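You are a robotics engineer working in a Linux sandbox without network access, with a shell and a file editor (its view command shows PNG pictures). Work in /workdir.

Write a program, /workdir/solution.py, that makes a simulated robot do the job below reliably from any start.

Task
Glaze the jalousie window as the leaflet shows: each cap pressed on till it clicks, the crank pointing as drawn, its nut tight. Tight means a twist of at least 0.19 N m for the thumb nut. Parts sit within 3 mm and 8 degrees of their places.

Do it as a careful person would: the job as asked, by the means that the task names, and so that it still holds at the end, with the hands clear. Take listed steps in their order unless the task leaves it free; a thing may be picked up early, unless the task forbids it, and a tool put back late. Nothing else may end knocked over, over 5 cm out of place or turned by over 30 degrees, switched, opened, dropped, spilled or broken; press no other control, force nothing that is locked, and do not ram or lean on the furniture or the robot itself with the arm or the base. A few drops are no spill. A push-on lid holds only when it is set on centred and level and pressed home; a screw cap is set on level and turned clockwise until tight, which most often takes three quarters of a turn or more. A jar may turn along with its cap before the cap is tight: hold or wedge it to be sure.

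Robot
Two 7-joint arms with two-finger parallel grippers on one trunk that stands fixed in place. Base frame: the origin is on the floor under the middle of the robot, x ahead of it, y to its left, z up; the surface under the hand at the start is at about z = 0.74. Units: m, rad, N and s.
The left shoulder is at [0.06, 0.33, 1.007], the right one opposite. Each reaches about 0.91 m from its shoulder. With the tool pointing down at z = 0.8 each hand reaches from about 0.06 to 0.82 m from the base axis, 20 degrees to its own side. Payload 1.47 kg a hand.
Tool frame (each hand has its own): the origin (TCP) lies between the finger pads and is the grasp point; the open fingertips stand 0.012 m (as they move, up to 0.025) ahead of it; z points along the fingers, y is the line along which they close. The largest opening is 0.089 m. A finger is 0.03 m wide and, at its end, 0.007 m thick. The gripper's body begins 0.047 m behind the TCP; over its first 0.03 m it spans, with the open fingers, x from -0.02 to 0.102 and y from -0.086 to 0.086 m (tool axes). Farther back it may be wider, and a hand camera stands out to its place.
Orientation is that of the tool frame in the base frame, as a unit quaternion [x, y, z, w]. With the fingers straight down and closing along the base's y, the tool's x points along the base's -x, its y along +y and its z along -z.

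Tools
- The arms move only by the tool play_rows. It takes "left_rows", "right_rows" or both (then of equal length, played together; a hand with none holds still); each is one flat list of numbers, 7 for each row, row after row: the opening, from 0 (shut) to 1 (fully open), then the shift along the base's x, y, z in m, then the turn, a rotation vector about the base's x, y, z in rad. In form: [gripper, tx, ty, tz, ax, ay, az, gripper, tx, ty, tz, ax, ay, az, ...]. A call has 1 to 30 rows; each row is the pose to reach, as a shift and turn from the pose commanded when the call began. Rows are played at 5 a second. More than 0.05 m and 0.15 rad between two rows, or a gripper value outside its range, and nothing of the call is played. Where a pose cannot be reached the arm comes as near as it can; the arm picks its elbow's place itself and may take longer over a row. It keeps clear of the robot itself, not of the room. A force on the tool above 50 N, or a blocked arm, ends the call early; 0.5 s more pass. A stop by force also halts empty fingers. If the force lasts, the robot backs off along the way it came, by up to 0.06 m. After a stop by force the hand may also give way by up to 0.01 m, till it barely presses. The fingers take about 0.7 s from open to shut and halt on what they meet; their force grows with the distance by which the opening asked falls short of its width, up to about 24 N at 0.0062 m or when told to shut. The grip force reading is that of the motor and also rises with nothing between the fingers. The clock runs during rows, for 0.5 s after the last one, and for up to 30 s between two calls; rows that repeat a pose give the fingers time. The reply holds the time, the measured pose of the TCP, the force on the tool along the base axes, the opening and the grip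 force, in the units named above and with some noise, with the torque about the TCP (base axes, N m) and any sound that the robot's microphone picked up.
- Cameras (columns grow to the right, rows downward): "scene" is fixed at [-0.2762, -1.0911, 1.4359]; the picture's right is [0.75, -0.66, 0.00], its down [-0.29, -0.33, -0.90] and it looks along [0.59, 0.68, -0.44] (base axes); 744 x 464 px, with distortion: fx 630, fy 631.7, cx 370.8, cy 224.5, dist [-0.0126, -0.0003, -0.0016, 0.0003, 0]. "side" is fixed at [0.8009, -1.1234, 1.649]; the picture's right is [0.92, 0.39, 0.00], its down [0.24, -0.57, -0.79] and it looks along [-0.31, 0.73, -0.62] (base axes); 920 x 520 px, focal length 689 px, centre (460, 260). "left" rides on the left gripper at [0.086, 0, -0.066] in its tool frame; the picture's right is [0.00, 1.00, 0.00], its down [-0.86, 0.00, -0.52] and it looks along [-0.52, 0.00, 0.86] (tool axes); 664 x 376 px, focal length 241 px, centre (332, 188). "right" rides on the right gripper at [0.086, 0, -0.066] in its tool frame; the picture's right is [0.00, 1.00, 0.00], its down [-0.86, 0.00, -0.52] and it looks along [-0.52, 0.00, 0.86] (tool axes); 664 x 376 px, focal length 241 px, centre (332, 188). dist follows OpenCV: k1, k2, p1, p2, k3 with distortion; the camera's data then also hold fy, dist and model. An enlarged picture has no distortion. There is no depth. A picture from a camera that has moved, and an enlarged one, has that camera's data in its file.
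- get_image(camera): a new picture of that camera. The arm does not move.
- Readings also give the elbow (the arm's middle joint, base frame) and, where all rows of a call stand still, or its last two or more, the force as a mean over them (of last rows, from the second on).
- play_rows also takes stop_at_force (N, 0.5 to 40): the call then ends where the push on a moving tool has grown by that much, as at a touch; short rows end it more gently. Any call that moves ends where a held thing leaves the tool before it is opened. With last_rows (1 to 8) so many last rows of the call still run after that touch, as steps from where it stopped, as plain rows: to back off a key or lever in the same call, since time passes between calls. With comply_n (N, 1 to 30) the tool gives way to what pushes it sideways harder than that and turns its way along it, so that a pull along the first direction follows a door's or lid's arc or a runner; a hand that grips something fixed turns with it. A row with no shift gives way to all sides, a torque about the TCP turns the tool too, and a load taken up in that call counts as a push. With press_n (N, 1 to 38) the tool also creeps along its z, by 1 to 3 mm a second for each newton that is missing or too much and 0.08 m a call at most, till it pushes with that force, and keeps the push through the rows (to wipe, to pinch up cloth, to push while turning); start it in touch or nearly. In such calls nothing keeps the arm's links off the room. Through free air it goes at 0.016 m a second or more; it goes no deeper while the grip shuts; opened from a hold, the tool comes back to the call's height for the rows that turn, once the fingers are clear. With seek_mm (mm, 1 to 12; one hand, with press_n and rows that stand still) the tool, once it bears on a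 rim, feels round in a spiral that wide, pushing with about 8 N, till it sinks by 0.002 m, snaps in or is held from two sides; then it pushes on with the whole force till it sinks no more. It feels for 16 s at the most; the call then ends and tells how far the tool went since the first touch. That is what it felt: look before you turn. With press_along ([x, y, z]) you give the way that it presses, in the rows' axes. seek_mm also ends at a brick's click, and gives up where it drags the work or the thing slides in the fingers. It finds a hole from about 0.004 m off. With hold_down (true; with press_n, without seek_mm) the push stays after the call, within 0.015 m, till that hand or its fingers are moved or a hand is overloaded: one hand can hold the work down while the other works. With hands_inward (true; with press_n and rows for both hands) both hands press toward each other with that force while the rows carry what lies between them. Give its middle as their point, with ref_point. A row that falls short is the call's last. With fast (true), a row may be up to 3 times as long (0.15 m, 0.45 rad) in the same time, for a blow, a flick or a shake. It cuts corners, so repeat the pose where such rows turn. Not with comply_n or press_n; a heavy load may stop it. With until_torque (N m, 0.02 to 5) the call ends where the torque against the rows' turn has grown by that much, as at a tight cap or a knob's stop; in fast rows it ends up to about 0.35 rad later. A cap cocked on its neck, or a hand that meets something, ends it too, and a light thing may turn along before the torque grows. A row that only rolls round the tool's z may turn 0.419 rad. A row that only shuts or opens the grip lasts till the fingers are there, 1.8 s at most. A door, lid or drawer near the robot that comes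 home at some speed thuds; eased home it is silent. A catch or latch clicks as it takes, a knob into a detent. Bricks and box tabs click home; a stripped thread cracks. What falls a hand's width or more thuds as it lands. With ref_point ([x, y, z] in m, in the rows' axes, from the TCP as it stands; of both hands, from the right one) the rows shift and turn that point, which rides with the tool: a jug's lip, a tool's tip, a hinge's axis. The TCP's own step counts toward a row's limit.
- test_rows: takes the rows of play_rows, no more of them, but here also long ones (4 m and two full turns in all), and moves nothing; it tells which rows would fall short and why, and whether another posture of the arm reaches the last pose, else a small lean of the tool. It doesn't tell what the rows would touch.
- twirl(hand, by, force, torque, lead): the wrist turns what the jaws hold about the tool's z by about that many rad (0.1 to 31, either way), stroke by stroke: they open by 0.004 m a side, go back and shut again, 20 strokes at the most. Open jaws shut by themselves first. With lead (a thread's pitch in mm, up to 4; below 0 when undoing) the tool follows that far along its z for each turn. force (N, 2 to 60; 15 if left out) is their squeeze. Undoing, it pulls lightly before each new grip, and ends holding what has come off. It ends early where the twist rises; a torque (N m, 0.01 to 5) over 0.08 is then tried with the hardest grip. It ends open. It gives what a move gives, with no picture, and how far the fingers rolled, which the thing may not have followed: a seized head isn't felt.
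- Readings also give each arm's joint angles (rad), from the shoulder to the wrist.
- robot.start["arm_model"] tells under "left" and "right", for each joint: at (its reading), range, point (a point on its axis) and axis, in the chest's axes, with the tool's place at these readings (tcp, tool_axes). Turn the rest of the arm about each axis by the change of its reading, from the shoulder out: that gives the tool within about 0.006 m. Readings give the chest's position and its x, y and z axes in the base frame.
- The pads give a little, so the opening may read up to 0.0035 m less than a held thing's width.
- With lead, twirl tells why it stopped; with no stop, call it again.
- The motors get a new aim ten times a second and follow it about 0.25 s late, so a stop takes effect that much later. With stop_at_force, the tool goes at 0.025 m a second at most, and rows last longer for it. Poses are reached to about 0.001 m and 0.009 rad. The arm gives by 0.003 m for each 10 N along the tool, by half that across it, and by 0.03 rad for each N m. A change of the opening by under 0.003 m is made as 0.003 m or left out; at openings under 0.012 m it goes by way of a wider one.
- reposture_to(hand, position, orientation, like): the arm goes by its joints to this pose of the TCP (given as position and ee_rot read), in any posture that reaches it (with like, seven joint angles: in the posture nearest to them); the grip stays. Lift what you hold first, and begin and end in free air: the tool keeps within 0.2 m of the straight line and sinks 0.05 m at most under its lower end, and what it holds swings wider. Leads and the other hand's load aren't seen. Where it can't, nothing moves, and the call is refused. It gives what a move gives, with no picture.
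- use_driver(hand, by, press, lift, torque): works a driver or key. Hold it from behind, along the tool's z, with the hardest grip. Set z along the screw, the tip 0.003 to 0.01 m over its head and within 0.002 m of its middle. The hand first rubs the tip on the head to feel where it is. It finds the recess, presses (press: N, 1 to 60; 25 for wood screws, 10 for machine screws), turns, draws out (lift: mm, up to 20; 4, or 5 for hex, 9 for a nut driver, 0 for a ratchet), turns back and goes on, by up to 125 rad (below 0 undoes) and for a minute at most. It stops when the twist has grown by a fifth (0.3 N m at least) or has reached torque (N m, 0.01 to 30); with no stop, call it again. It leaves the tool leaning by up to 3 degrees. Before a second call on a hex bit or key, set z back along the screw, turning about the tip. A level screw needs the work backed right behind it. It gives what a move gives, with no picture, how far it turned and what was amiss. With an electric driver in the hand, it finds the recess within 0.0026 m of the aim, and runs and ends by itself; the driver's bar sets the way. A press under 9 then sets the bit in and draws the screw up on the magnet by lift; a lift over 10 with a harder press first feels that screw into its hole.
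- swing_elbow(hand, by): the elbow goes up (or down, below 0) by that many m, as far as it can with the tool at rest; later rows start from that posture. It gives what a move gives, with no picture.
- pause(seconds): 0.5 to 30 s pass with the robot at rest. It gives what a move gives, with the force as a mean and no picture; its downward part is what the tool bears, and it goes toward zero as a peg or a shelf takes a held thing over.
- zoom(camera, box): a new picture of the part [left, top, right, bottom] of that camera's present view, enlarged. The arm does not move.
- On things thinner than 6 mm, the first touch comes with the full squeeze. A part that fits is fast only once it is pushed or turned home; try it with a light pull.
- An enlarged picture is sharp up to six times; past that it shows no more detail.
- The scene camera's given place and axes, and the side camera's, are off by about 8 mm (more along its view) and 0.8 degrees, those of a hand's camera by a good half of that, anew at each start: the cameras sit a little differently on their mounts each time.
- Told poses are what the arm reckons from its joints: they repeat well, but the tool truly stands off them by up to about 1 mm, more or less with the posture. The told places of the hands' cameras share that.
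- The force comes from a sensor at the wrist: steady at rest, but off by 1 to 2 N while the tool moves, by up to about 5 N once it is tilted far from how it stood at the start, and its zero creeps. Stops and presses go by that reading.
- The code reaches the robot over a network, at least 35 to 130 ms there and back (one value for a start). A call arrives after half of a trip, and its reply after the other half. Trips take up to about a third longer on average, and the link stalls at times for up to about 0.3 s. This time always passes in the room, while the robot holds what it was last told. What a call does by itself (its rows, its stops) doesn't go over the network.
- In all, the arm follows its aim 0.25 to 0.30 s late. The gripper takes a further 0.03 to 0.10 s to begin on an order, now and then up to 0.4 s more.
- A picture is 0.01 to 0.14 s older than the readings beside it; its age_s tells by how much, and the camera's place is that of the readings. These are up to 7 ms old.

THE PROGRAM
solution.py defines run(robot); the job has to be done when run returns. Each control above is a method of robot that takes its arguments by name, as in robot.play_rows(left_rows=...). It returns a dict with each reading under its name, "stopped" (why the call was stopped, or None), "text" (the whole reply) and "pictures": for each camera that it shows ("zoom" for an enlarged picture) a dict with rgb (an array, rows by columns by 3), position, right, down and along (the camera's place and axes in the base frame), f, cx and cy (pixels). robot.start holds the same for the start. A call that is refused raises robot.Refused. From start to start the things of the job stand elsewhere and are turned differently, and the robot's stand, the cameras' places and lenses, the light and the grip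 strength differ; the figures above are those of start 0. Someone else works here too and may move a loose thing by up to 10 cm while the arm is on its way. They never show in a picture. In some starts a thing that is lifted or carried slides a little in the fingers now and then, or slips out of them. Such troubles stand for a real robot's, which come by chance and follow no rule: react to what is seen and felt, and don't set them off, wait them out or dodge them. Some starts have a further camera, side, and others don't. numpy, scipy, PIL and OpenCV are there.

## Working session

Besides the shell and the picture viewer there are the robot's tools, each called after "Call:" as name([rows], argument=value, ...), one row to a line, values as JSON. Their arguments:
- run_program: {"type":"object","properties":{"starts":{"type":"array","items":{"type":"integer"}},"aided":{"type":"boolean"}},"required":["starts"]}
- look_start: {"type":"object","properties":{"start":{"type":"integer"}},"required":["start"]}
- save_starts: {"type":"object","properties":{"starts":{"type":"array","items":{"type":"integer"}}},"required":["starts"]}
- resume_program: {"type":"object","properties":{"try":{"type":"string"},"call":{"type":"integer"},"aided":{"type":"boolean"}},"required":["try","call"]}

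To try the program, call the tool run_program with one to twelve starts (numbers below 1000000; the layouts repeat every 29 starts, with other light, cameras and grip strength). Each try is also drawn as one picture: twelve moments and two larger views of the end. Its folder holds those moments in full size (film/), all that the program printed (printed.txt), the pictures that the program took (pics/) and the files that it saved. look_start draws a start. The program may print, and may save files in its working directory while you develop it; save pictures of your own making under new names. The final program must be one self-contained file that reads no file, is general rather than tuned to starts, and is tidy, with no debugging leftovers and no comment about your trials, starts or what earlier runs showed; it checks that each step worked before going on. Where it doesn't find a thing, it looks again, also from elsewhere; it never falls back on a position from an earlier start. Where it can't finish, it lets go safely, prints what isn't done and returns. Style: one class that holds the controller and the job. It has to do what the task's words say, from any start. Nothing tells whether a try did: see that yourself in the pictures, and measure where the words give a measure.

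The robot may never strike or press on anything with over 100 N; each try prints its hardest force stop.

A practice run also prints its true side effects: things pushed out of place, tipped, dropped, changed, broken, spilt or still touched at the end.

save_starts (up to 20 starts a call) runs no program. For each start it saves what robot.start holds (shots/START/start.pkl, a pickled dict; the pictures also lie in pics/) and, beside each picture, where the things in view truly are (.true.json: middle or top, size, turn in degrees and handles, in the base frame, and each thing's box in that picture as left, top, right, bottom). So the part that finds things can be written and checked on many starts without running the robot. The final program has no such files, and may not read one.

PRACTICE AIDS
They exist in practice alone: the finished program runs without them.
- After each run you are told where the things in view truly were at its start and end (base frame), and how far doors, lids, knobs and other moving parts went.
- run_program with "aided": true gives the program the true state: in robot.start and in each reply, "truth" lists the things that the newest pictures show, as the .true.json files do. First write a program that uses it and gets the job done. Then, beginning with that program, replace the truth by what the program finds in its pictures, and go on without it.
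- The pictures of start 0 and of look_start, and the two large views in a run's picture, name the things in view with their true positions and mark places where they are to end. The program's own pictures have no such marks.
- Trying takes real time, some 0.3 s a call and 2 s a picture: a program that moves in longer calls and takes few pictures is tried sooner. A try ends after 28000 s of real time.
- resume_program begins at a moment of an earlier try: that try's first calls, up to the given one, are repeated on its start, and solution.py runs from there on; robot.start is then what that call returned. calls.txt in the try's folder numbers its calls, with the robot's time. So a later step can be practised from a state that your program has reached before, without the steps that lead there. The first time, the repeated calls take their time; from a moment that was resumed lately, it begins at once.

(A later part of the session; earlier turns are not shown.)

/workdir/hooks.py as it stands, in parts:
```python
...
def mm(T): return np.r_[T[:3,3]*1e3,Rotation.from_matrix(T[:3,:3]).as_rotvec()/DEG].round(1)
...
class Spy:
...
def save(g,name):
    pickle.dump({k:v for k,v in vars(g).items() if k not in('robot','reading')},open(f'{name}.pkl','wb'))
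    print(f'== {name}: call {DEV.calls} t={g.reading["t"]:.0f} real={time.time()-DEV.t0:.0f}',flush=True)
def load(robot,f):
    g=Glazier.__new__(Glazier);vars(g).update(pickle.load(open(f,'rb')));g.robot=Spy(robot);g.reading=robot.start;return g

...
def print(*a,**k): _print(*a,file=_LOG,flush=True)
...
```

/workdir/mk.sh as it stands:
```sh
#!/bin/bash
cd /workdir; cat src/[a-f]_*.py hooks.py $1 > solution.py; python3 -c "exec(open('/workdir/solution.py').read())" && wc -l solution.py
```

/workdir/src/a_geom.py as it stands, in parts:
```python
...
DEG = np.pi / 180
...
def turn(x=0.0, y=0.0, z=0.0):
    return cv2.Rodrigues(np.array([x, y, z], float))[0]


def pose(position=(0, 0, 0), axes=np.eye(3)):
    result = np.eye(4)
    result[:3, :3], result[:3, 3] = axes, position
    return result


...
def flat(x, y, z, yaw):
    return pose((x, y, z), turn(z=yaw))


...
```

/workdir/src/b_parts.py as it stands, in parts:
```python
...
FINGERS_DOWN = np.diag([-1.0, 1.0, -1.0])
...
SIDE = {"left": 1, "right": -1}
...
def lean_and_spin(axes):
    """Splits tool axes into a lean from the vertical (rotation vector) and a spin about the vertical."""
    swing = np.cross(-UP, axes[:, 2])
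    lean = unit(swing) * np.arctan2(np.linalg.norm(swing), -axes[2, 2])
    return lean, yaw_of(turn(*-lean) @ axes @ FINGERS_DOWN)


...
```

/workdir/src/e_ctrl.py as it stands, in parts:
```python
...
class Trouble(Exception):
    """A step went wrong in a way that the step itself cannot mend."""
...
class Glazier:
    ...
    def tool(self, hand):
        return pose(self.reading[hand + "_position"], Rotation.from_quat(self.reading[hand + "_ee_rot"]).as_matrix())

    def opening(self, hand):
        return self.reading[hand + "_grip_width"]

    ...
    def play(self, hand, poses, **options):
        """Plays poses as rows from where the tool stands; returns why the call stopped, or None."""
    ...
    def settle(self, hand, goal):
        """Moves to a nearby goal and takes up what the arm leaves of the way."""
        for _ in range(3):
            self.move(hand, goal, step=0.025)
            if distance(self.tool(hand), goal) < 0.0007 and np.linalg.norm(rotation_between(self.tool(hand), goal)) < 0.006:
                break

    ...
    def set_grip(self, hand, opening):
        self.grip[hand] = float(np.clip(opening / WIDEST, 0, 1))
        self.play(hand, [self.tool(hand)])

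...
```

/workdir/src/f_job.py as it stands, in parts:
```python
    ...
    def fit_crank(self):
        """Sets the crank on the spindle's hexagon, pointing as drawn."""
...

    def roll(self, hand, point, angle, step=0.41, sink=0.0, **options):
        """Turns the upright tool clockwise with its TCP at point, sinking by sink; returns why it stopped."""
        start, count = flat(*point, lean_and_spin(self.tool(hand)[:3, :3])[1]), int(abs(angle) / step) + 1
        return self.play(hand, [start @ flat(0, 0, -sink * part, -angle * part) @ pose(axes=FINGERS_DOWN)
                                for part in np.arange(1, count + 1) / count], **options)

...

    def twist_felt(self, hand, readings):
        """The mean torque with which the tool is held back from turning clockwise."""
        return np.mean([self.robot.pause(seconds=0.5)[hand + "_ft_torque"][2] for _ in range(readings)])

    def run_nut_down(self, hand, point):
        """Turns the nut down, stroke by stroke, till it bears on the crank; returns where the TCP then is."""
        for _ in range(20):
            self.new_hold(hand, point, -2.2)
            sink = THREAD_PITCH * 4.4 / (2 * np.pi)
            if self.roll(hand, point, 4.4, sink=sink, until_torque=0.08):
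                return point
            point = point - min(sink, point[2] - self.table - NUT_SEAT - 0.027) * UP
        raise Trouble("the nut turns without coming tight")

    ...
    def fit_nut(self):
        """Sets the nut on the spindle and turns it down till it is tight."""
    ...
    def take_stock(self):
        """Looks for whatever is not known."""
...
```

Call:
run_program(starts=[4,1,3], aided=true)

```text
start 4: the program ran to its end; ended at 157 s after 109 calls; force stops 0; side effects: none; picture: runs/024_start4/film.png
truly, at the start (base frame, m): green slat middle [0.66, 0.47, 0.798], turned -93.0 degrees; green slat middle [0.656, 0.39, 0.798], turned -93.0 degrees; frosted slat middle [0.661, 0.51, 0.798], turned -93.0 degrees; frosted slat middle [0.658, 0.43, 0.798], turned -93.0 degrees; window crank middle [0.611, 0.045, 0.757], turned 28.0 degrees; clip cap middle [0.508, -0.305, 0.748], turned 171.0 degrees; clip cap middle [0.463, -0.381, 0.748], turned 136.0 degrees; clip cap middle [0.606, -0.18, 0.748], turned -83.0 degrees; clip cap middle [0.552, -0.081, 0.748], turned -101.0 degrees; clip cap middle [0.558, -0.239, 0.748], turned 145.0 degrees; clip cap middle [0.482, -0.172, 0.748], turned 81.0 degrees; clip cap middle [0.677, -0.358, 0.748], turned 73.0 degrees; clip cap middle [0.567, -0.468, 0.748], turned 87.0 degrees; thumb nut middle [0.666, -0.079, 0.747], turned 85.0 degrees
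truly, at the end (base frame, m): green slat middle [0.566, 0.26, 0.804], turned -90.0 degrees; green slat middle [0.656, 0.39, 0.798], turned -93.0 degrees; frosted slat middle [0.661, 0.51, 0.798], turned -93.0 degrees; frosted slat middle [0.658, 0.43, 0.798], turned -93.0 degrees; window crank middle [0.677, -0.201, 0.757], turned 0.0 degrees; clip cap middle [0.508, -0.305, 0.748], turned 171.0 degrees; clip cap middle [0.463, -0.381, 0.748], turned 136.0 degrees; clip cap middle [0.606, -0.18, 0.748], turned -83.0 degrees; clip cap middle [0.541, -0.172, 0.748], turned -91.0 degrees; clip cap middle [0.558, -0.239, 0.748], turned 145.0 degrees; clip cap middle [0.482, -0.172, 0.748], turned 81.0 degrees; clip cap middle [0.677, -0.358, 0.748], turned 73.0 degrees; clip cap middle [0.567, -0.468, 0.748], turned 87.0 degrees; thumb nut middle [0.511, -0.216, 0.747], turned 85.0 degrees; slat holder middle [0.659, 0.45, 0.76], turned -93.0 degrees; leaflet middle [0.915, 0.139, 0.873], turned -95.0 degrees
tep()
    ~~~~^^
  File "solution.py", line 1238, in fit_slat
    self.take_slat(SLAT_COLOURS[slot], self.frame @ seat)
    ~~~~~~~~~~~~~~^^^^^^^^^^^^^^^^^^^^^^^^^^^^^^^^^^^^^^^
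  File "solution.py", line 1179, in take_slat
    slat = next(s for s in self.racked if s.colour == colour)
StopIteration

real 141

start 1: the program ran to its end; ended at 1877 s after 1669 calls; force stops 0; side effects: none; picture: runs/024_start1/film.png
truly, at the start (base frame, m): green slat middle [0.559, 0.49, 0.798], turned -113.0 degrees; green slat middle [0.527, 0.417, 0.798], turned -113.0 degrees; frosted slat middle [0.575, 0.527, 0.798], turned -113.0 degrees; frosted slat middle [0.543, 0.454, 0.798], turned -113.0 degrees; window crank middle [0.465, 0.207, 0.757], turned 173.0 degrees; clip cap middle [0.413, -0.024, 0.748], turned 153.0 degrees; clip cap middle [0.662, -0.294, 0.748], turned -124.0 degrees; clip cap middle [0.506, 0.081, 0.748], turned 70.0 degrees; clip cap middle [0.31, -0.155, 0.748], turned 55.0 degrees; clip cap middle [0.442, -0.219, 0.748], turned 173.0 degrees; clip cap middle [0.586, -0.181, 0.748], turned -4.0 degrees; clip cap middle [0.569, -0.002, 0.748], turned -89.0 degrees; clip cap middle [0.684, -0.249, 0.748], turned 158.0 degrees; thumb nut middle [0.302, -0.234, 0.747], turned -103.0 degrees; slat holder middle [0.551, 0.472, 0.76], turned -113.0 degrees; leaflet middle [0.794, 0.127, 0.873], turned -88.0 degrees
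truly, at the end (base frame, m): green slat middle [0.416, 0.221, 0.804], turned -90.0 degrees; green slat middle [0.416, 0.31, 0.804], turned -90.0 degrees; frosted slat middle [0.416, 0.042, 0.804], turned -90.0 degrees; frosted slat middle [0.416, 0.132, 0.804], turned -90.0 degrees; window crank middle [0.335, -0.05, 0.813], turned -31.0 degrees; clip cap middle [0.521, 0.043, 0.863], turned 90.0 degrees; clip cap middle [0.521, 0.132, 0.863], turned -91.0 degrees; clip cap middle [0.309, 0.31, 0.863], turned 90.0 degrees; clip cap middle [0.521, 0.221, 0.863], turned 91.0 degrees; clip cap middle [0.309, 0.132, 0.863], turned 90.0 degrees; clip cap middle [0.521, 0.31, 0.863], turned 91.0 degrees; clip cap middle [0.309, 0.043, 0.863], turned -90.0 degrees; clip cap middle [0.309, 0.221, 0.863], turned 90.0 degrees; thumb nut middle [0.31, -0.035, 0.815], turned -147.0 degrees; slat holder middle [0.551, 0.472, 0.76], turned -113.0 degrees
real 1993

start 3: the program ran to its end; ended at 1384 s after 1026 calls; force stops 0; side effects: none; picture: runs/024_start3/film.png
truly, at the start (base frame, m): green slat middle [0.529, 0.464, 0.798], turned -97.0 degrees; green slat middle [0.519, 0.384, 0.798], turned -97.0 degrees; frosted slat middle [0.534, 0.503, 0.798], turned -97.0 degrees; frosted slat middle [0.524, 0.424, 0.798], turned -97.0 degrees; window crank middle [0.632, 0.106, 0.757], turned 38.0 degrees; clip cap middle [0.737, -0.049, 0.748], turned -58.0 degrees; clip cap middle [0.54, -0.167, 0.748], turned 18.0 degrees; clip cap middle [0.771, -0.097, 0.748], turned 126.0 degrees; clip cap middle [0.649, -0.209, 0.748], turned -11.0 degrees; clip cap middle [0.54, 0.029, 0.748], turned 117.0 degrees; clip cap middle [0.489, -0.012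, 0.748], turned -52.0 degrees; clip cap middle [0.643, -0.051, 0.748], turned 18.0 degrees; clip cap middle [0.488, -0.208, 0.748], turned -143.0 degrees; thumb nut middle [0.579, -0.283, 0.747], turned 138.0 degrees; slat holder middle [0.526, 0.444, 0.76], turned -97.0 degrees
truly, at the end (base frame, m): green slat middle [0.566, 0.171, 0.804], turned -90.0 degrees; green slat middle [0.566, 0.261, 0.804], turned -90.0 degrees; frosted slat middle [0.566, -0.007, 0.804], turned -90.0 degrees; frosted slat middle [0.565, 0.082, 0.804], turned -90.0 degrees; window crank middle [0.485, -0.1, 0.813], turned -31.0 degrees; clip cap middle [0.459, -0.007, 0.863], turned -90.0 degrees; clip cap middle [0.459, 0.26, 0.863], turned -90.0 degrees; clip cap middle [0.671, -0.007, 0.863], turned 90.0 degrees; clip cap middle [0.671, 0.082, 0.863], turned -90.0 degrees; clip cap middle [0.459, 0.171, 0.863], turned 90.0 degrees; clip cap middle [0.671, 0.171, 0.863], turned -90.0 degrees; clip cap middle [0.459, 0.082, 0.863], turned -90.0 degrees; clip cap middle [0.671, 0.26, 0.863], turned -90.0 degrees; thumb nut middle [0.46, -0.085, 0.815], turned 159.0 degrees; slat holder middle [0.526, 0.444, 0.76], turned -97.0 degrees
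real 1366
```

```bash
cd /workdir; ./sm 024; grep '^==' runs/024_start1/log.txt runs/024_start3/log.txt | cut -d: -f2-
```

```text
### 024_start1  == the_thumb_nut: call 1666 t=1873 real=1990
far cap 2: the right hand did not get through: out of reach
far cap 2: the right hand did not get through: out of reach
 twist 0.087 0.0
 twist 0.11 0.0
 twist 0.11 0.0
 twist 0.147 0.0
 twist 0.147 0.0
 twist 0.147 0.002
 twist 0.147 0.002
the thumb nut: row 1 steps farther than a row can; nothing moved
 twist 0.093 0.01
 twist 0.093 0.01
 twist 0.093 0.01
 twist 0.12 0.0
 twist 0.12 0.0
 twist 0.122 0.008
 twist 0.126 0.008
 twist 0.13 0.0
 twist 0.15 0.0
 twist 0.15 0.0
 twist 0.15 0.002
 twist 0.15 0.002
 twist 0.16 0.0
 twist 0.16 0.0
 twist 0.16 0.0
the thumb nut: the nut is not tight, at 0.16 N m
 twist 0.13 0.0
 twist 0.17 0.0
 twist 0.17 0.0
 twist 0.17 0.0
 twist 0.17 -0.002
 twist 0.17 -0.002
 twist 0.17 -0.002
 twist 0.17 -0.002
 twist 0.17 -0.002
 twist 0.17 -0.002
 twist 0.179 -0.002
 twist 0.199 -0.002
 twist 0.199 -0.002
 twist 0.199 0.0
 twist 0.199 0.0
 twist 0.199 0.0
 twist 0.199 0.0
 twist 0.199 0.0
 twist 0.199 0.0
 twist 0.199 0.0
the thumb nut: the nut is not tight, at 0.20 N m
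 twist 0.035 0.005
 twist 0.155 0.005
 twist 0.155 0.005
 twist 0.155 0.0
 twist 0.155 0.0
 twist 0.17 0.0
 twist 0.17 -0.01
 twist 0.17 -0.01
 twist 0.17 -0.01
 twist 0.17 -0.01
 twist 0.17 0.0
 twist 0.17 0.0
 twist 0.17 0.0
 twist 0.183 0.0
 twist 0.183 -0.002
 twist 0.183 -0.002
 twist 0.183 -0.002
 twist 0.183 -0.002
 twist 0.183 -0.002
 twist 0.183 -0.01
 twist 0.19 -0.01
 twist 0.19 -0.01
 twist 0.19 -0.01
 twist 0.19 -0.01
 twist 0.19 -0.01
 twist 0.19 -0.01
 twist 0.19 -0.01
 twist 0.19 -0.01
 twist 0.19 0.0
 twist 0.19 0.0
 twist 0.19 0.0
the thumb nut: the nut is not tight, at 0.19 N m
 twist 0.117 0.0
 twist 0.117 0.0
 twist 0.14 0.0
 twist 0.143 0.0
 twist 0.147 0.0
 twist 0.148 0.002
 twist 0.148 0.002
 twist 0.194 0.002
 twist 0.194 0.002
 twist 0.194 0.002
 twist 0.194 0.0
 twist 0.194 0.0
 twist 0.194 0.0
 twist 0.194 0.0
 twist 0.194 0.0
 twist 0.194 0.0
 twist 0.194 0.0
 twist 0.194 0.0
 twist 0.194 0.0
 twist 0.194 0.0
 twist 0.207 0.01
 twist 0.207 0.01
 twist 0.207 0.01
 twist 0.207 0.01
the thumb nut: row 1 steps farther than a row can; nothing moved
 twist 0.137 0.01
 twist 0.16 0.01
 twist 0.16 0.01
 twist 0.16 0.01
 twist 0.16 0.002
 twist 0.16 0.002
 twist 0.16 0.002
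 twist 0.16 0.002
 twist 0.16 0.002
 twist 0.199 0.008
 twist 0.199 0.008
 twist 0.199 0.008
 twist 0.199 0.008
 twist 0.199 0.008
 twist 0.199 0.008
 twist 0.199 0.008
 twist 0.266 0.008
The window is glazed.
### 024_start3  == the_thumb_nut: call 1024 t=1380 real=1363
clearing the frame: the fingers did not shut on the cap
clearing the frame: the fingers did not shut on the cap
clearing the frame: a cap is no longer where it lay
far cap 2: the right hand did not get through: out of reach
far cap 2: the right hand did not get through: out of reach
far cap 3: the right hand did not get through: out of reach
far cap 3: the right hand did not get through: out of reach
near cap 4: the fingers did not shut on the cap
the thumb nut: the nut does not sit in the fingers as it should
the thumb nut: the nut does not sit in the fingers as it should
the thumb nut: the nut does not sit in the fingers as it should
 twist 0.058 -0.005
 twist 0.122 -0.005
 twist 0.122 -0.005
 twist 0.122 -0.005
 twist 0.172 -0.005
 twist 0.172 -0.005
 twist 0.172 -0.005
 twist 0.172 -0.005
 twist 0.172 -0.005
 twist 0.172 -0.005
 twist 0.172 -0.005
 twist 0.172 0.0
 twist 0.172 0.0
 twist 0.172 0.0
 twist 0.172 0.0
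 twist 0.172 0.0
 twist 0.172 0.0
 twist 0.172 0.0
 twist 0.172 -0.01
 twist 0.172 -0.01
 twist 0.172 -0.01
 twist 0.172 -0.01
 twist 0.177 -0.01
 twist 0.187 -0.01
 twist 0.187 -0.01
 twist 0.187 -0.01
 twist 0.187 -0.017
 twist 0.201 -0.017
 twist 0.201 -0.017
 twist 0.201 -0.017
 twist 0.208 -0.017
 twist 0.208 -0.017
the thumb nut: row 1 steps farther than a row can; nothing moved
 twist 0.147 -0.02
 twist 0.147 -0.02
 twist 0.17 -0.02
 twist 0.17 -0.02
 twist 0.17 -0.02
 twist 0.177 -0.03
 twist 0.183 -0.03
 twist 0.183 -0.03
 twist 0.183 -0.03
 twist 0.183 -0.03
 twist 0.183 -0.03
 twist 0.183 -0.03
 twist 0.183 -0.03
 twist 0.2 -0.03
 twist 0.2 -0.03
 twist 0.2 -0.03
 twist 0.2 -0.03
 twist 0.2 -0.03
 twist 0.2 -0.03
 twist 0.2 -0.02
 twist 0.227 -0.02
 twist 0.227 -0.02
 twist 0.227 -0.02
 twist 0.227 -0.02
 twist 0.227 -0.02
 twist 0.233 -0.02
 twist 0.233 -0.02
 twist 0.233 -0.02
 twist 0.246 -0.023
The window is glazed.
### 024_start4  == slat_1: call 108 t=155 real=139
Traceback (most recent call last):
StopIteration
== clearing_the_frame: call 85 t=117 real=104
== slat_1: call 107 t=146 real=130
== slat_2: call 131 t=177 real=159
== slat_3: call 150 t=203 real=185
== slat_4: call 173 t=235 real=216
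== far_cap_1: call 191 t=260 real=238
== far_cap_2: call 232 t=312 real=290
== far_cap_3: call 250 t=335 real=310
== far_cap_4: call 266 t=356 real=330
== near_cap_1: call 284 t=380 real=351
== near_cap_2: call 300 t=402 real=373
== near_cap_3: call 318 t=425 real=398
== near_cap_4: call 346 t=465 real=432
== the_crank: call 367 t=495 real=459
== the_thumb_nut: call 1666 t=1873 real=1990
== clearing_the_frame: call 181 t=281 real=250
== slat_1: call 204 t=315 real=281
== slat_2: call 229 t=347 real=310
== slat_3: call 251 t=378 real=336
== slat_4: call 276 t=414 real=368
== far_cap_1: call 295 t=441 real=394
== far_cap_2: call 337 t=504 real=453
== far_cap_3: call 381 t=568 real=510
== far_cap_4: call 399 t=593 real=534
== near_cap_1: call 416 t=617 real=556
== near_cap_2: call 434 t=642 real=578
== near_cap_3: call 450 t=664 real=598
== near_cap_4: call 501 t=743 real=666
== the_crank: call 520 t=768 real=688
== the_thumb_nut: call 1024 t=1380 real=1363
```

```bash
cd /workdir; ./lg runs/024_start1 | sed -n '/== the_crank/,$p' | head -120 | cut -c1-150
```

```text
== the_crank: call 367 t=495 real=459
 take [367] nut at [302.3 -234.5 0. ] right cost 0.0 pitch 0 slide 0 w 25 open 39 head 15
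 part#108 nut True m0.35 g0.00 n92 [300.9 -233.2 739.7 0. ]
 lifted t= 506.6 25.2 24.5 [0.1, 0.2, 0.1]
 fit#109 [377] sight_frame m0.35 n165 d [-0.7 0.7 -1. -0.1 0. 0. ]
 fit#110 [378] check_load m0.29 n84 d [0.1 0. -0.4 0. -0.3 0. ]
 fit#111 [378] aim m0.35 n65 d [-0.6 0.1 0. 0. -0. -0. ]
 [380] t=513.3 {f: 3} STOP row 8 force []
 [380] lower to 7.0 f3 -> 6.5 [0.6 0.2 6.5 0.1 -0.1 -0.2] [1.1, 0.1, -0.7] STOP
 [381] t=514.6 {f: 3} STOP row 4 force []
 [381] lower to 0.0 f3 -> 6.5 [0.6 0.2 6.5 0.1 -0.1 -0.2] [0.8, -0.2, 0.7] STOP
 [420] t=588.6 {'until_torque': 0.08} STOP stopped in row 8 (right hand): the torque grew by the amount asked; the commanded pose is now the measured 
 truth window crank [0.335, -0.05, 0.813] yaw -30.0 tilt 0 [0.796, 0.83]
 truth thumb nut [0.31, -0.035, 0.815] yaw -109.0 tilt 0 [0.808, 0.822]
 0.09 [0.8, -5.5, 3.7] 0.0248
 0.12 [1.6, -7.2, 3.7] 0.0248
 0.1 [1.8, -9.4, 6.0] 0.0248
 0.08 [3.6, -9.2, 5.9] 0.0248
 0.11 [6.6, -7.6, 3.4] 0.0248
 0.11 [8.9, -7.6, 4.5] 0.0248
 0.09 [10.8, -8.5, 3.8] 0.0248
 -0.02 [12.6, -7.9, 3.1] 0.0244
 0.08 [13.7, -9.6, 3.7] 0.0244
 0.13 [13.8, -9.5, 3.5] 0.024
 0.15 [14.3, -9.2, 3.4] 0.0244
 0.2 [12.2, -10.3, 4.5] 0.0244
 twist 0.087 0.0
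 0.18 [12.5, -12.6, 5.2] 0.0244
 0.2 [10.9, -12.5, 4.4] 0.0244
 twist 0.11 0.0
 0.12 [10.2, -4.5, 0.2] 0.0244
 0.16 [13.0, -4.6, 0.6] 0.024
 0.22 [13.7, -4.6, 2.1] 0.0244
 twist 0.11 0.0
 0.2 [14.8, -6.2, 2.6] 0.0244
 twist 0.147 0.0
 0.16 [15.4, -5.9, 2.3] 0.0248
 0.13 [14.6, -9.2, 5.4] 0.0248
 0.12 [13.8, -8.8, 3.7] 0.0248
 0.09 [11.8, -9.6, 5.1] 0.0248
 0.09 [8.9, -13.2, 7.5] 0.0248
 0.02 [7.4, -13.6, 6.3] 0.0248
 -0.01 [6.7, -12.8, 4.2] 0.0244
 0.03 [7.3, -13.7, 1.1] 0.0244
 0.14 [7.0, -13.2, 0.1] 0.024
 0.2 [7.5, -10.1, -3.5] 0.0244
 twist 0.147 0.0
 0.07 [6.4, -2.6, 1.0] 0.0248
 0.08 [8.0, -4.0, 2.5] 0.0244
 0.18 [9.8, -4.0, 3.3] 0.024
 0.23 [12.2, -3.0, 2.3] 0.0244
 twist 0.147 0.002
 0.25 [11.4, -6.6, 5.5] 0.0244
 twist 0.147 0.002
 0.15 [12.5, -5.6, 4.9] 0.0248
 0.15 [12.3, -7.9, 5.4] 0.0248
 0.13 [10.5, -10.7, 7.4] 0.0248
 0.07 [9.7, -10.3, 5.7] 0.0248
 0.06 [10.0, -11.2, 2.1] 0.0248
 0.07 [9.5, -10.6, 0.3] 0.0248
 0.05 [8.2, -10.5, 0.0] 0.0244
 0.1 [5.8, -10.7, -2.6] 0.0244
 0.15 [5.6, -9.4, -6.0] 0.024
the thumb nut: row 1 steps farther than a row can; nothing moved
 fit#112 [520] confirm m0.61 n92 d [1.5 -0.1 2.3 -0.5 0.7 -0. ]
 [526] t=698.8 {'until_torque': 0.08} STOP stopped in row 2 (right hand): the torque grew by the amount asked; the commanded pose is now the measured 
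 truth window crank [0.335, -0.05, 0.813] yaw -30.0 tilt 0 [0.796, 0.83]
 truth thumb nut [0.31, -0.035, 0.815] yaw -127.0 tilt 0 [0.808, 0.822]
 0.07 [4.3, -2.2, 0.1] 0.0248
 -0.01 [4.3, -2.6, -0.1] 0.0244
 0.09 [7.6, -2.9, -1.6] 0.0244
 0.17 [5.7, -6.3, 0.3] 0.0244
 0.26 [8.5, -4.9, -1.5] 0.0244
 twist 0.093 0.01
 0.23 [8.3, -5.3, -0.5] 0.0248
 twist 0.093 0.01
 0.21 [8.0, -7.4, 0.3] 0.0248
 twist 0.093 0.01
 0.16 [7.6, -8.2, 0.2] 0.0248
 0.16 [6.8, -8.2, 0.2] 0.0248
 0.13 [7.7, -8.0, 0.4] 0.0248
 0.09 [6.1, -10.3, 1.6] 0.0248
 0.06 [6.2, -10.5, 1.6] 0.0248
 0.02 [5.6, -10.6, 1.7] 0.0244
 0.07 [6.3, -12.5, 2.1] 0.0244
 0.06 [6.4, -4.9, 2.4] 0.0248
 0.01 [10.0, -3.6, 2.5] 0.0244
 0.1 [11.2, -6.0, 4.8] 0.0244
 0.11 [12.8, -5.5, 4.2] 0.024
 0.21 [12.2, -5.8, 6.0] 0.0244
 twist 0.12 0.0
 0.2 [13.3, -7.2, 6.1] 0.0248
 twist 0.12 0.0
 0.16 [13.4, -8.8, 6.6] 0.0248
 0.14 [11.1, -10.4, 7.8] 0.0248
 0.12 [10.7, -11.8, 6.9] 0.0248
 0.1 [10.1, -11.6, 6.2] 0.0248
 0.07 [7.5, -12.1, 5.8] 0.0248
 0.06 [6.1, -12.0, 2.2] 0.0248
 -0.02 [5.8, -11.4, 0.1] 0.0244
 0.08 [5.1, -12.0, 0.4] 0.0244
 0.11 [6.3, -2.9, 2.1] 0.0248
 0.04 [7.0, -3.3, 4.3] 0.0248
 0.03 [8.2, -4.9, 5.7] 0.0244
 0.09 [10.9, -5.7, 4.3] 0.024
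 0.18 [8.8, -7.3, 8.1] 0.0244
 0.24 [9.4, -9.0, 8.7] 0.0244
 twist 0.122 0.008
 0.19 [10.2, -8.4, 6.6] 0.0248
 twist 0.126 0.008
 0.16 [9.9, -8.5, 6.4] 0.0248
 0.11 [9.0, -10.5, 6.0] 0.0248
 0.13 [8.0, -10.2, 4.7] 0.0248
 0.11 [6.9, -9.9, 2.9] 0.0248
 0.09 [6.0, -10.2, 1.7] 0.0248
 0.04 [6.9, -11.4, 0.4] 0.0244
 -0.02 [4.8, -12.1, 0.2] 0.0244
 0.1 [6.6, -4.0, 0.2] 0.0248
 0.08 [9.2, -3.2, 0.0] 0.0248
 0.02 [9.3, -5.6, 0.7] 0.0244
```

```bash
cd /workdir; python3 - <<'E'
p='src/f_job.py';s=open(p).read()
a=s.index('    def roll(self');b=s.index('    def twist_felt(')
s=s[:a]+'''    def roll(self, hand, angle, step=0.41, **options):
        """Turns the upright tool clockwise on the spot; returns why it stopped."""
        here, count = self.tool(hand), int(abs(angle) / step) + 1
        return self.play(hand, [pose(here[:3, 3], turn(z=-angle * part) @ here[:3, :3])
                                for part in np.arange(1, count + 1) / count], **options)

    def new_hold(self, hand, point, joint):
        """Opens the fingers round the nut, rolls back till the wrist is at this angle, and shuts them again."""
        self.set_grip(hand, 0.034)
        self.roll(hand, joint + SIDE[hand] * self.reading[hand + "_joint angles"][6])
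        self.settle(hand, flat(*point, lean_and_spin(self.tool(hand)[:3, :3])[1]) @ pose(axes=FINGERS_DOWN))
        self.set_grip(hand, 0)
        if abs(self.opening(hand) - 0.024) > 0.004:
            raise Trouble("the fingers did not shut on the nut")

'''+s[b:]
s=s.replace("if self.roll(hand, point, 4.4, sink=sink, until_torque=0.08):","if self.roll(hand, 4.4, until_torque=0.08):")
open(p,'w').write(s)
E
cat > e6.py <<'E'
class Done(Exception): pass
def tn(s,hand,point):
    s.point=point;s.h=hand;save(s,'down');raise Done
Glazier.tighten_nut=tn
_roll=Glazier.roll
def roll(s,hand,angle,step=.41,**o):
    r=_roll(s,hand,angle,step,**o);print('   roll',round(angle,2),s.reading['t'],s.reading[hand+'_force'],s.reading[hand+'_ft_torque'],mm(s.tool(hand))[:3],r and r[:20]);return r
Glazier.roll=roll
@guarded
def run(robot):
    g=Glazier(Spy(robot));g.take_stock();g.fit_crank();g.fit_nut()
E
./mk.sh e6.py; ./lg runs/024_start3 | grep -B14 -A1 -E '^(clearing|far cap 2|near cap 4|the thumb nut: the nut does)' | cut -c1-150 | head -150
```

```text
1596 solution.py
 [54] t=63.3 {f: 2.5} STOP row 23 force []
 [54] lower to -8.0 f2.5 -> 0.1 [0.5 0.3 0.1 0.2 0.1 0. ] [-0.3, 0.2, 0.0] STOP
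 take [56] cap at [539.7 27.8 26.2] right cost 0.8 pitch 20 slide 0 w 23 open 37 head 116
 part#15 cap True m0.53 g0.82 n94 [539.9 28. 738.6 26.4]
 lifted t= 79.2 23.1 27.9 [0.0, 0.3, -0.2]
 [64] t=87.7 {f: 2.5} STOP row 23 force []
 [64] lower to -8.0 f2.5 -> 0.0 [0.5 0.3 0. -0.1 -0.1 0.1] [-0.1, 0.2, 0.0] STOP
 take [66] cap at [643.6 -52.3 107.8] right cost 1.3 pitch 20 slide 0 w 23 open 37 head 18
 part#16 cap True m0.44 g0.81 n94 [642.6 -51.4 738.6 107.8]
 lifted t= 103.3 22.8 28.0 [-0.3, 0.1, -0.4]
 [76] t=112.7 {f: 2.5} STOP row 22 force []
 [76] lower to -8.0 f2.5 -> 0.2 [0.4 0.1 0.2 0.2 -0. 0.4] [-0.7, 0.3, 0.5] STOP
 take [78] cap at [489.2 -13.5 38.5] right cost 5.1 pitch 40 slide -4 w 23 open 43 head 152
 part#17 cap True m0.49 g0.98 n94 [489.9 -12.4 738.5 38. ]
clearing the frame: the fingers did not shut on the cap
 fit#18 [93] sight_frame m0.25 n1075 d [0.1 -0.3 0.8 0. -0.1 0. ]
 part#19 crank True m0.38 g0.61 n220 [436.8 -279.1 738.6 0.3]
 part#20 nut True m0.29 g0.00 n94 [578.8 -285.9 738.5 0. ]
 part#21 cap True m0.54 g0.85 n119 [489.1 -13.5 738.5 39.1]
 part#22 cap True m0.61 g0.59 n119 [487.3 -210.6 738.5 127.2]
 part#23 cap True m0.45 g0.66 n119 [539.3 -168.9 738.5 107.8]
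 part#24 cap True m0.43 g0.68 n119 [601.2 -172.7 738.5 0.5]
 part#25 cap True m0.63 g0.66 n119 [649.2 -211.5 738.5 78.5]
 part#26 cap True m0.52 g0.74 n119 [771.5 -99.1 738.5 36.4]
 part#27 cap True m0.59 g0.71 n119 [737.2 -51.1 738.5 31.8]
 fit#28 [104] sight_frame m0.27 n556 d [0.4 1. -1.3 0. -0.1 -0.1]
 part#29 cap True m0.52 g0.61 n85 [449.2 -173.2 738.5 -0.2]
 take [105] cap at [489.1 -13.5 39.1] left cost 5.3 pitch 40 slide -4 w 20 open 43 head -174
 part#30 cap True m0.56 g0.99 n92 [489.5 -11.4 738.6 38.9]
clearing the frame: the fingers did not shut on the cap
 fit#31 [121] sight_frame m0.25 n1080 d [-0.1 -0.1 0.4 0.1 -0. -0. ]
 part#32 crank True m0.38 g0.61 n220 [437.3 -279.9 738.5 0.3]
 part#33 nut True m0.29 g0.00 n94 [579.4 -286.7 738.5 0. ]
 part#34 cap True m0.56 g0.85 n119 [489.4 -14. 738.5 38.4]
 part#35 cap True m0.60 g0.60 n119 [487.7 -211. 738.5 127.3]
 part#36 cap True m0.44 g0.66 n119 [539.8 -169.4 738.5 107.8]
 part#37 cap True m0.44 g0.68 n119 [601.7 -173.2 738.5 0.3]
 part#38 cap True m0.52 g0.75 n119 [772.3 -99.2 738.5 36.4]
 part#39 cap True m0.62 g0.67 n119 [650. -212. 738.5 78.6]
 part#40 cap True m0.57 g0.71 n119 [737.9 -51.1 738.5 31.9]
 fit#41 [132] sight_frame m0.28 n554 d [-0.2 1.5 -1.6 -0. -0.1 -0. ]
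 part#42 cap True m0.49 g0.63 n95 [449.4 -173.7 738.5 -0.2]
 part#43 cap True m0.71 g0.98 n56 [489.7 -12.2 738.5 37.9]
 take [143] cap at [519.7 -12.2 37.9] right cost 0.8 pitch 20 slide 0 w 23 open 37 head 128
 part#44 cap False m0.07 g0.45 n94 [518.4 -11.8 738.5 38.3]
clearing the frame: a cap is no longer where it lay
 fit#45 [153] sight_frame m0.25 n1074 d [-0.1 -0.3 0.8 0. -0. 0.1]
--
 part#92 cap True m0.48 g0.82 n92 [487.2 -207.6 738.5 127.6]
 lifted t= 426.1 20.1 28.1 [0.2, 0.2, -0.3]
 fit#93 [286] sight_frame m0.37 n384 d [0.2 0.9 1.3 -0. 0.1 -0.2]
 fit#94 [287] check_load m0.68 n66 d [1.6 -0.2 -0.2 -0. 0.5 0. ]
 fit#95 [287] aim m0.34 n170 d [-0.1 0.2 0. 0. -0. -0. ]
 [291] lower to 2.6 f3 -> 2.7 [0.1 0.6 2.7 -0.2 0.1 0.1] [0.0, 0.0, -0.1] 
 [292] t=438.7 {f: 15} STOP row 12 force ['heard: snap']
 [292] lower to -18.0 f15 -> 0.2 [-0. 0.4 0.2 0.2 0.5 0.1] [-0.6, 0.1, 0.9] STOP
 fit#96 [295] confirm m0.61 n92 d [0.1 1. 1.9 -0.1 1.9 0.3]
== far_cap_1: call 295 t=441 real=394
 take [295] cap at [539. -168.6 107.7] right cost 0.7 pitch 30 slide 0 w 20 open 34 head 108
 part#97 cap True m0.54 g0.92 n92 [539.9 -166.9 738.5 107.8]
 lifted t= 454.1 20.1 27.4 [0.2, -0.1, -0.1]
 [303] t=458.2 {'fast': True} ['right hand out of reach, approached as far as the arm can: row 13 (row 13: joint 1 at its end (1 is at the shoulder); 
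far cap 2: the right hand did not get through: out of reach
 [304] t=459.1 {'fast': True} ['right hand out of reach, approached as far as the arm can: row 1 (row 1: joint 1 at its end (1 is at the shoulder); sh
far cap 2: the right hand did not get through: out of reach
 [306] t=467.9 {f: 2.5} STOP row 23 force []
--
== near_cap_2: call 434 t=642 real=578
 take [434] cap at [449.7 -173.7 -0.4] right cost 0.7 pitch 20 slide 0 w 23 open 37 head 90
 part#145 cap True m0.56 g0.82 n94 [450.4 -172.6 738.4 -0.2]
 lifted t= 652.4 22.8 28.0 [0.0, 0.6, -1.3]
 fit#146 [443] sight_frame m0.28 n448 d [-0.6 1. 1. -0. 0.1 0. ]
 fit#147 [444] check_load m0.41 n64 d [-0.1 -0.3 0.3 0. 0.2 -0. ]
 fit#148 [444] aim m0.31 n171 d [0.3 -0.2 -0.1 -0. -0. -0. ]
 [446] lower to 2.6 f3 -> 2.5 [-0.6 0.2 2.5 0.3 -0.2 0. ] [0.0, 0.0, -0.8] 
 [447] t=661.9 {f: 15} STOP row 11 force ['heard: snap']
 [447] lower to -18.0 f15 -> -0.7 [-0.5 -0.5 -0.7 0. -0. 0.1] [-0.1, 0.3, -1.1] STOP
 fit#149 [450] confirm m0.61 n94 d [-0.2 1.1 3.6 -0.4 0.1 -0.1]
== near_cap_3: call 450 t=664 real=598
 take [450] cap at [735.7 -51.2 31.8] right cost 5.9 pitch 10 slide 8 w 20 open 43 head -1
 part#150 cap True m0.48 g0.66 n119 [736. -49.9 738.4 31.8]
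near cap 4: the fingers did not shut on the cap
 fit#151 [461] sight_frame m0.29 n590 d [-0.5 -1.4 -1.1 -0. -0.1 -0.1]
--
 fit#164 [512] check_load m0.52 n131 d [1. 0.1 -1.1 -0.2 -0.5 -0.4]
 fit#165 [512] aim m0.28 n173 d [-0.4 0.8 0. 0. 0. 0. ]
 [515] lower to 19.3 f3 -> 19.0 [0.4 -0.4 19. 0. 0. -0.2] [0.2, 0.0, -1.6] 
 [516] t=762.2 {f: 3} STOP row 4 force []
 [516] lower to 8.5 f3 -> 9.9 [0.6 0.6 9.9 0.1 0. 0.2] [0.2, 0.5, -1.5] STOP
 [517] t=765.6 {f: 5} STOP row 14 force []
 [517] lower to -5.0 f5 -> 0.9 [0. -0.2 0.9 0.1 0. 0.2] [0.1, 0.1, -0.3] STOP
 fit#166 [520] confirm m0.50 n143 d [-0.9 0.6 2.9 -0.1 5.4 -0. ]
== the_crank: call 520 t=768 real=688
 take [520] nut at [579.8 -286.3 0. ] right cost 0.0 pitch 0 slide 0 w 25 open 39 head 0
 part#167 nut True m0.30 g0.00 n92 [577.9 -283.6 738.6 0. ]
 lifted t= 776.6 24.5 28.2 [0.2, 0.3, -1.3]
 fit#168 [528] sight_frame m0.33 n151 d [-0.4 1. 0.1 -0. 0. -0. ]
 fit#169 [529] check_load m0.12 n85 d [0.5 -0. -0.1 -0. 0.2 -0. ]
the thumb nut: the nut does not sit in the fingers as it should
 fit#170 [532] sight_frame m0.33 n151 d [-0.6 1.1 0.1 -0. 0. -0. ]
 fit#171 [533] check_load m0.12 n84 d [-0.5 -0. -0.2 0. -0.2 -0. ]
the thumb nut: the nut does not sit in the fingers as it should
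 [536] t=795.7 {f: 2.5} STOP row 22 force []
 [536] lower to -8.0 f2.5 -> 0.1 [0.8 1.5 0.1 0. 0.1 0.1] [0.2, 0.0, -0.5] STOP
 fit#172 [540] sight_frame m0.27 n572 d [-1.2 -0.7 -1.5 -0.1 -0. -0. ]
 part#173 nut True m0.31 g0.00 n92 [526.2 -171.7 738.5 0. ]
 take [541] nut at [526.2 -171.7 0. ] right cost 0.1 pitch 0 slide 0 w 25 open 39 head 75
 part#174 nut True m0.33 g0.06 n92 [524.7 -170.5 738.6 0. ]
 lifted t= 809.9 24.8 28.2 [0.5, 0.3, -1.1]
 fit#175 [549] sight_frame m0.34 n156 d [-0.6 0.8 0.2 -0. -0.1 -0.1]
 fit#176 [550] check_load m0.13 n84 d [-0.5 0. -0. 0. -0.2 0. ]
the thumb nut: the nut does not sit in the fingers as it should
 fit#177 [553] sight_frame m0.34 n157 d [-0.7 0.8 0.3 -0. -0.1 -0.1]
```

Call:
run_program(starts=[1], aided=true)

```text
start 1: the program ran to its end; ended at 179 s after 137 calls; force stops 0; side effects: jl nut is still touched; picture: runs/025_start1/film.png
truly, at the start (base frame, m): green slat middle [0.559, 0.49, 0.798], turned -113.0 degrees; green slat middle [0.527, 0.417, 0.798], turned -113.0 degrees; frosted slat middle [0.575, 0.527, 0.798], turned -113.0 degrees; frosted slat middle [0.543, 0.454, 0.798], turned -113.0 degrees; window crank middle [0.465, 0.207, 0.757], turned 173.0 degrees; clip cap middle [0.413, -0.024, 0.748], turned 153.0 degrees; clip cap middle [0.662, -0.294, 0.748], turned -124.0 degrees; clip cap middle [0.506, 0.081, 0.748], turned 70.0 degrees; clip cap middle [0.31, -0.155, 0.748], turned 55.0 degrees; clip cap middle [0.442, -0.219, 0.748], turned 173.0 degrees; clip cap middle [0.586, -0.181, 0.748], turned -4.0 degrees; clip cap middle [0.569, -0.002, 0.748], turned -89.0 degrees; clip cap middle [0.684, -0.249, 0.748], turned 158.0 degrees; thumb nut middle [0.302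, -0.234, 0.747], turned -103.0 degrees; slat holder middle [0.551, 0.472, 0.76], turned -113.0 degrees; leaflet middle [0.794, 0.127, 0.873], turned -88.0 degrees
truly, at the end (base frame, m): green slat middle [0.559, 0.49, 0.798], turned -113.0 degrees; green slat middle [0.527, 0.417, 0.798], turned -113.0 degrees; frosted slat middle [0.575, 0.527, 0.798], turned -113.0 degrees; frosted slat middle [0.543, 0.454, 0.798], turned -113.0 degrees; window crank middle [0.335, -0.05, 0.813], turned -31.0 degrees; clip cap middle [0.413, -0.024, 0.748], turned 153.0 degrees; clip cap middle [0.662, -0.294, 0.748], turned -124.0 degrees; clip cap middle [0.506, 0.081, 0.748], turned 70.0 degrees; clip cap middle [0.31, -0.155, 0.748], turned 55.0 degrees; clip cap middle [0.442, -0.219, 0.748], turned 173.0 degrees; clip cap middle [0.586, -0.181, 0.748], turned -4.0 degrees; clip cap middle [0.569, -0.002, 0.748], turned -89.0 degrees; clip cap middle [0.684, -0.249, 0.748], turned 158.0 degrees; thumb nut middle [0.31, -0.035, 0.815], turned -161.0 degrees; slat holder middle [0.551, 0.472, 0.76], turned -113.0 degrees
                                 ~~~~~~~~~^^
  File "solution.py", line 1454, in fit_nut
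    twist_reached = self.tighten_nut(hand, point)
  File "solution.py", line 1588, in tn
    s.point=point;s.h=hand;save(s,'down');raise Done
                                          ^^^^^^^^^^
<run_path>.Done

real 170
```

```bash
cd /workdir; ./lg | sed -n '/take.*nut/,$p' | head -42 | cut -c1-130; tail -3 runs/025_start1/calls.txt | cut -c1-200
cat > e7.py <<'E'
def nutyaw(g,h):
    return [(t['yaw'],t['centre'][2]) for t in g.robot.get_image(camera=h).get('truth') or [] if 'nut' in t['name']]
@guarded
def run(robot):
    g=load(robot,'/workdir/runs/025_start1/down.pkl');h=g.h
    print(nutyaw(g,h))
    for tq in (.08,.11,.14,.17,.2,.23,.26,.3):
        g.new_hold(h,g.point,0);a=g.reading[h+'_joint angles'][6];print('  held',g.reading[h+'_force'],g.reading[h+'_ft_torque'],nutyaw(g,h))
        r=g.roll(h,1.2,.05,until_torque=tq)
        print(tq,'turned',round((g.reading[h+'_joint angles'][6]-a)/DEG),r and r[:18],g.reading[h+'_force'],g.reading[h+'_ft_torque'],g.opening(h),nutyaw(g,h))
    g.set_grip(h,.034)
    for tq in (.2,.25):
        o=g.robot.twirl(hand=h,by=2,force=60,torque=tq,lead=1);g.reading=o;print(nutyaw(g,h))
E
./mk.sh e7.py
```

```text
 take [69] nut at [302.3 -234.1 0. ] right cost 0.0 pitch 0 slide 0 w 25 open 39 head 15
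 part#22 nut True m0.42 g0.00 n92 [301. -233.7 740.3 -0. ]
 lifted t= 82.3 24.8 23.4 [-0.1, 0.1, -0.1]
 fit#23 [78] sight_frame m0.37 n263 d [-0.6 -0.1 -1.5 -0.2 0.1 0.1]
 fit#24 [79] check_load m0.31 n86 d [0.4 -0. -0.6 -0. -0.6 -0. ]
 fit#25 [79] aim m0.41 n64 d [-0.7 0.1 0.1 0. -0. 0. ]
 [81] t=88.7 {f: 3} STOP row 8 force []
 [81] lower to 7.0 f3 -> 7.6 [0.8 0.3 7.6 0. -0.2 -0.2] [1.5, 2.5, -2.8] STOP
 [82] t=90.0 {f: 3} STOP row 4 force []
 [82] lower to 0.0 f3 -> 7.6 [0.5 -0. 7.6 0. -0.2 -0.2] [0.1, 0.4, 1.1] STOP
 roll -2.65 93.0 [-0.1, -0.5, 0.3] [0.07, -0.01, 0.0] [307.9 -36.2 842.4] None
 roll 4.4 99.6 [1.1, -2.1, 0.3] [0.01, -0.26, 0.02] [308.4 -34.9 841.7] None
 roll -4.22 103.4 [-0.2, 0.0, 0.1] [0.0, -0.04, -0.01] [307.9 -34.3 842.5] None
 roll 4.4 112.0 [2.0, -0.9, 0.2] [0.0, -0.14, 0.02] [308.5 -35.6 841.7] None
 roll -4.36 115.8 [-0.2, 0.0, 0.4] [-0.02, -0.05, 0.0] [307.4 -35.3 842.5] None
 roll 4.4 122.1 [3.4, -0.3, 0.3] [-0.07, -0.21, 0.02] [308.2 -35.3 841.1] None
 roll -4.39 126.0 [-0.2, 0.3, 0.2] [-0.02, -0.05, 0.01] [307.8 -34.6 841.3] None
 roll 4.4 131.6 [3.6, 0.8, 0.2] [0.02, -0.17, 0.01] [308.3 -35.7 839. ] None
 roll -4.46 135.8 [-0.4, 0.3, 0.2] [-0.03, -0.06, 0.0] [307.4 -34.3 840.3] None
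 roll 4.4 141.5 [2.0, 0.5, 0.3] [-0.05, -0.06, 0.01] [308.3 -35.5 839.4] None
 roll -4.43 145.4 [-0.3, 0.0, 0.2] [0.0, -0.04, 0.0] [307.1 -34.6 840.4] None
 roll 4.4 151.0 [1.0, 1.3, 0.5] [0.01, -0.04, -0.01] [308.5 -34.7 838.1] None
 roll -4.45 154.7 [-0.5, 0.0, 0.5] [-0.01, -0.07, 0.0] [308.1 -34.4 839. ] None
 roll 4.4 159.3 [2.6, 3.0, 0.3] [0.02, -0.22, 0.02] [308.3 -35.1 837.4] None
 roll -4.41 163.5 [0.1, 0.3, 0.2] [-0.03, 0.0, -0.01] [308.4 -34.4 838.2] None
 roll 4.4 168.5 [5.3, 4.0, 0.2] [0.08, -0.19, -0.01] [308.2 -35.3 836.6] None
 roll -4.41 172.7 [-0.3, -0.1, 0.4] [0.01, -0.04, 0.01] [307.4 -35.1 836.9] None
 [136] t=179.4 {'until_torque': 0.08} STOP stopped in row 10 (right hand): the torque grew by the amount asked; the commanded pose
 roll 4.4 179.4 [0.2, 0.6, 0.5] [-0.08, -0.03, -0.03] [309.1 -34.9 836.6] stopped in row 10 (r
 truth window crank [0.335, -0.05, 0.813] yaw -31.0 tilt 0 [0.796, 0.83]
 truth thumb nut [0.31, -0.035, 0.815] yaw -161.0 tilt 0 [0.808, 0.822]
== down: call 137 t=179 real=170
Traceback (most recent call last):
 File "solution.py", line 1568, in run
 try: f(robot)
 ~^^^^^^^
 File "solution.py", line 1596, in run
 g=Glazier(Spy(robot));g.take_stock();g.fit_crank();g.fit_nut()
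 ~~~~~~~~~^^
 File "solution.py", line 1454, in fit_nut
 twist_reached = self.tighten_nut(hand, point)
 File "solution.py", line 1588, in tn
135 176.0 s play_rows
136 179.4 s play_rows
137 179.4 s get_image
1598 solution.py
```

Call:
resume_program(try="025_start1", call=137, aided=true)

```text
start 1: the program ran to its end; ended at 251 s after 62 calls; force stops 0; side effects: none; picture: runs/026_start1/film.png
truly, at the start (base frame, m): green slat middle [0.559, 0.49, 0.798], turned -113.0 degrees; green slat middle [0.527, 0.417, 0.798], turned -113.0 degrees; frosted slat middle [0.575, 0.527, 0.798], turned -113.0 degrees; frosted slat middle [0.543, 0.454, 0.798], turned -113.0 degrees; window crank middle [0.465, 0.207, 0.757], turned 173.0 degrees; clip cap middle [0.413, -0.024, 0.748], turned 153.0 degrees; clip cap middle [0.662, -0.294, 0.748], turned -124.0 degrees; clip cap middle [0.506, 0.081, 0.748], turned 70.0 degrees; clip cap middle [0.31, -0.155, 0.748], turned 55.0 degrees; clip cap middle [0.442, -0.219, 0.748], turned 173.0 degrees; clip cap middle [0.586, -0.181, 0.748], turned -4.0 degrees; clip cap middle [0.569, -0.002, 0.748], turned -89.0 degrees; clip cap middle [0.684, -0.249, 0.748], turned 158.0 degrees; thumb nut middle [0.302, -0.234, 0.747], turned -103.0 degrees; slat holder middle [0.551, 0.472, 0.76], turned -113.0 degrees; leaflet middle [0.794, 0.127, 0.873], turned -88.0 degrees
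truly, at the end (base frame, m): green slat middle [0.559, 0.49, 0.798], turned -113.0 degrees; green slat middle [0.527, 0.417, 0.798], turned -113.0 degrees; frosted slat middle [0.575, 0.527, 0.798], turned -113.0 degrees; frosted slat middle [0.543, 0.454, 0.798], turned -113.0 degrees; window crank middle [0.335, -0.05, 0.813], turned -31.0 degrees; clip cap middle [0.413, -0.024, 0.748], turned 153.0 degrees; clip cap middle [0.662, -0.294, 0.748], turned -124.0 degrees; clip cap middle [0.506, 0.081, 0.748], turned 70.0 degrees; clip cap middle [0.31, -0.155, 0.748], turned 55.0 degrees; clip cap middle [0.442, -0.219, 0.748], turned 173.0 degrees; clip cap middle [0.586, -0.181, 0.748], turned -4.0 degrees; clip cap middle [0.569, -0.002, 0.748], turned -89.0 degrees; clip cap middle [0.684, -0.249, 0.748], turned 158.0 degrees; thumb nut middle [0.31, -0.035, 0.815], turned 177.0 degrees; slat holder middle [0.551, 0.472, 0.76], turned -113.0 degrees
real 305
```

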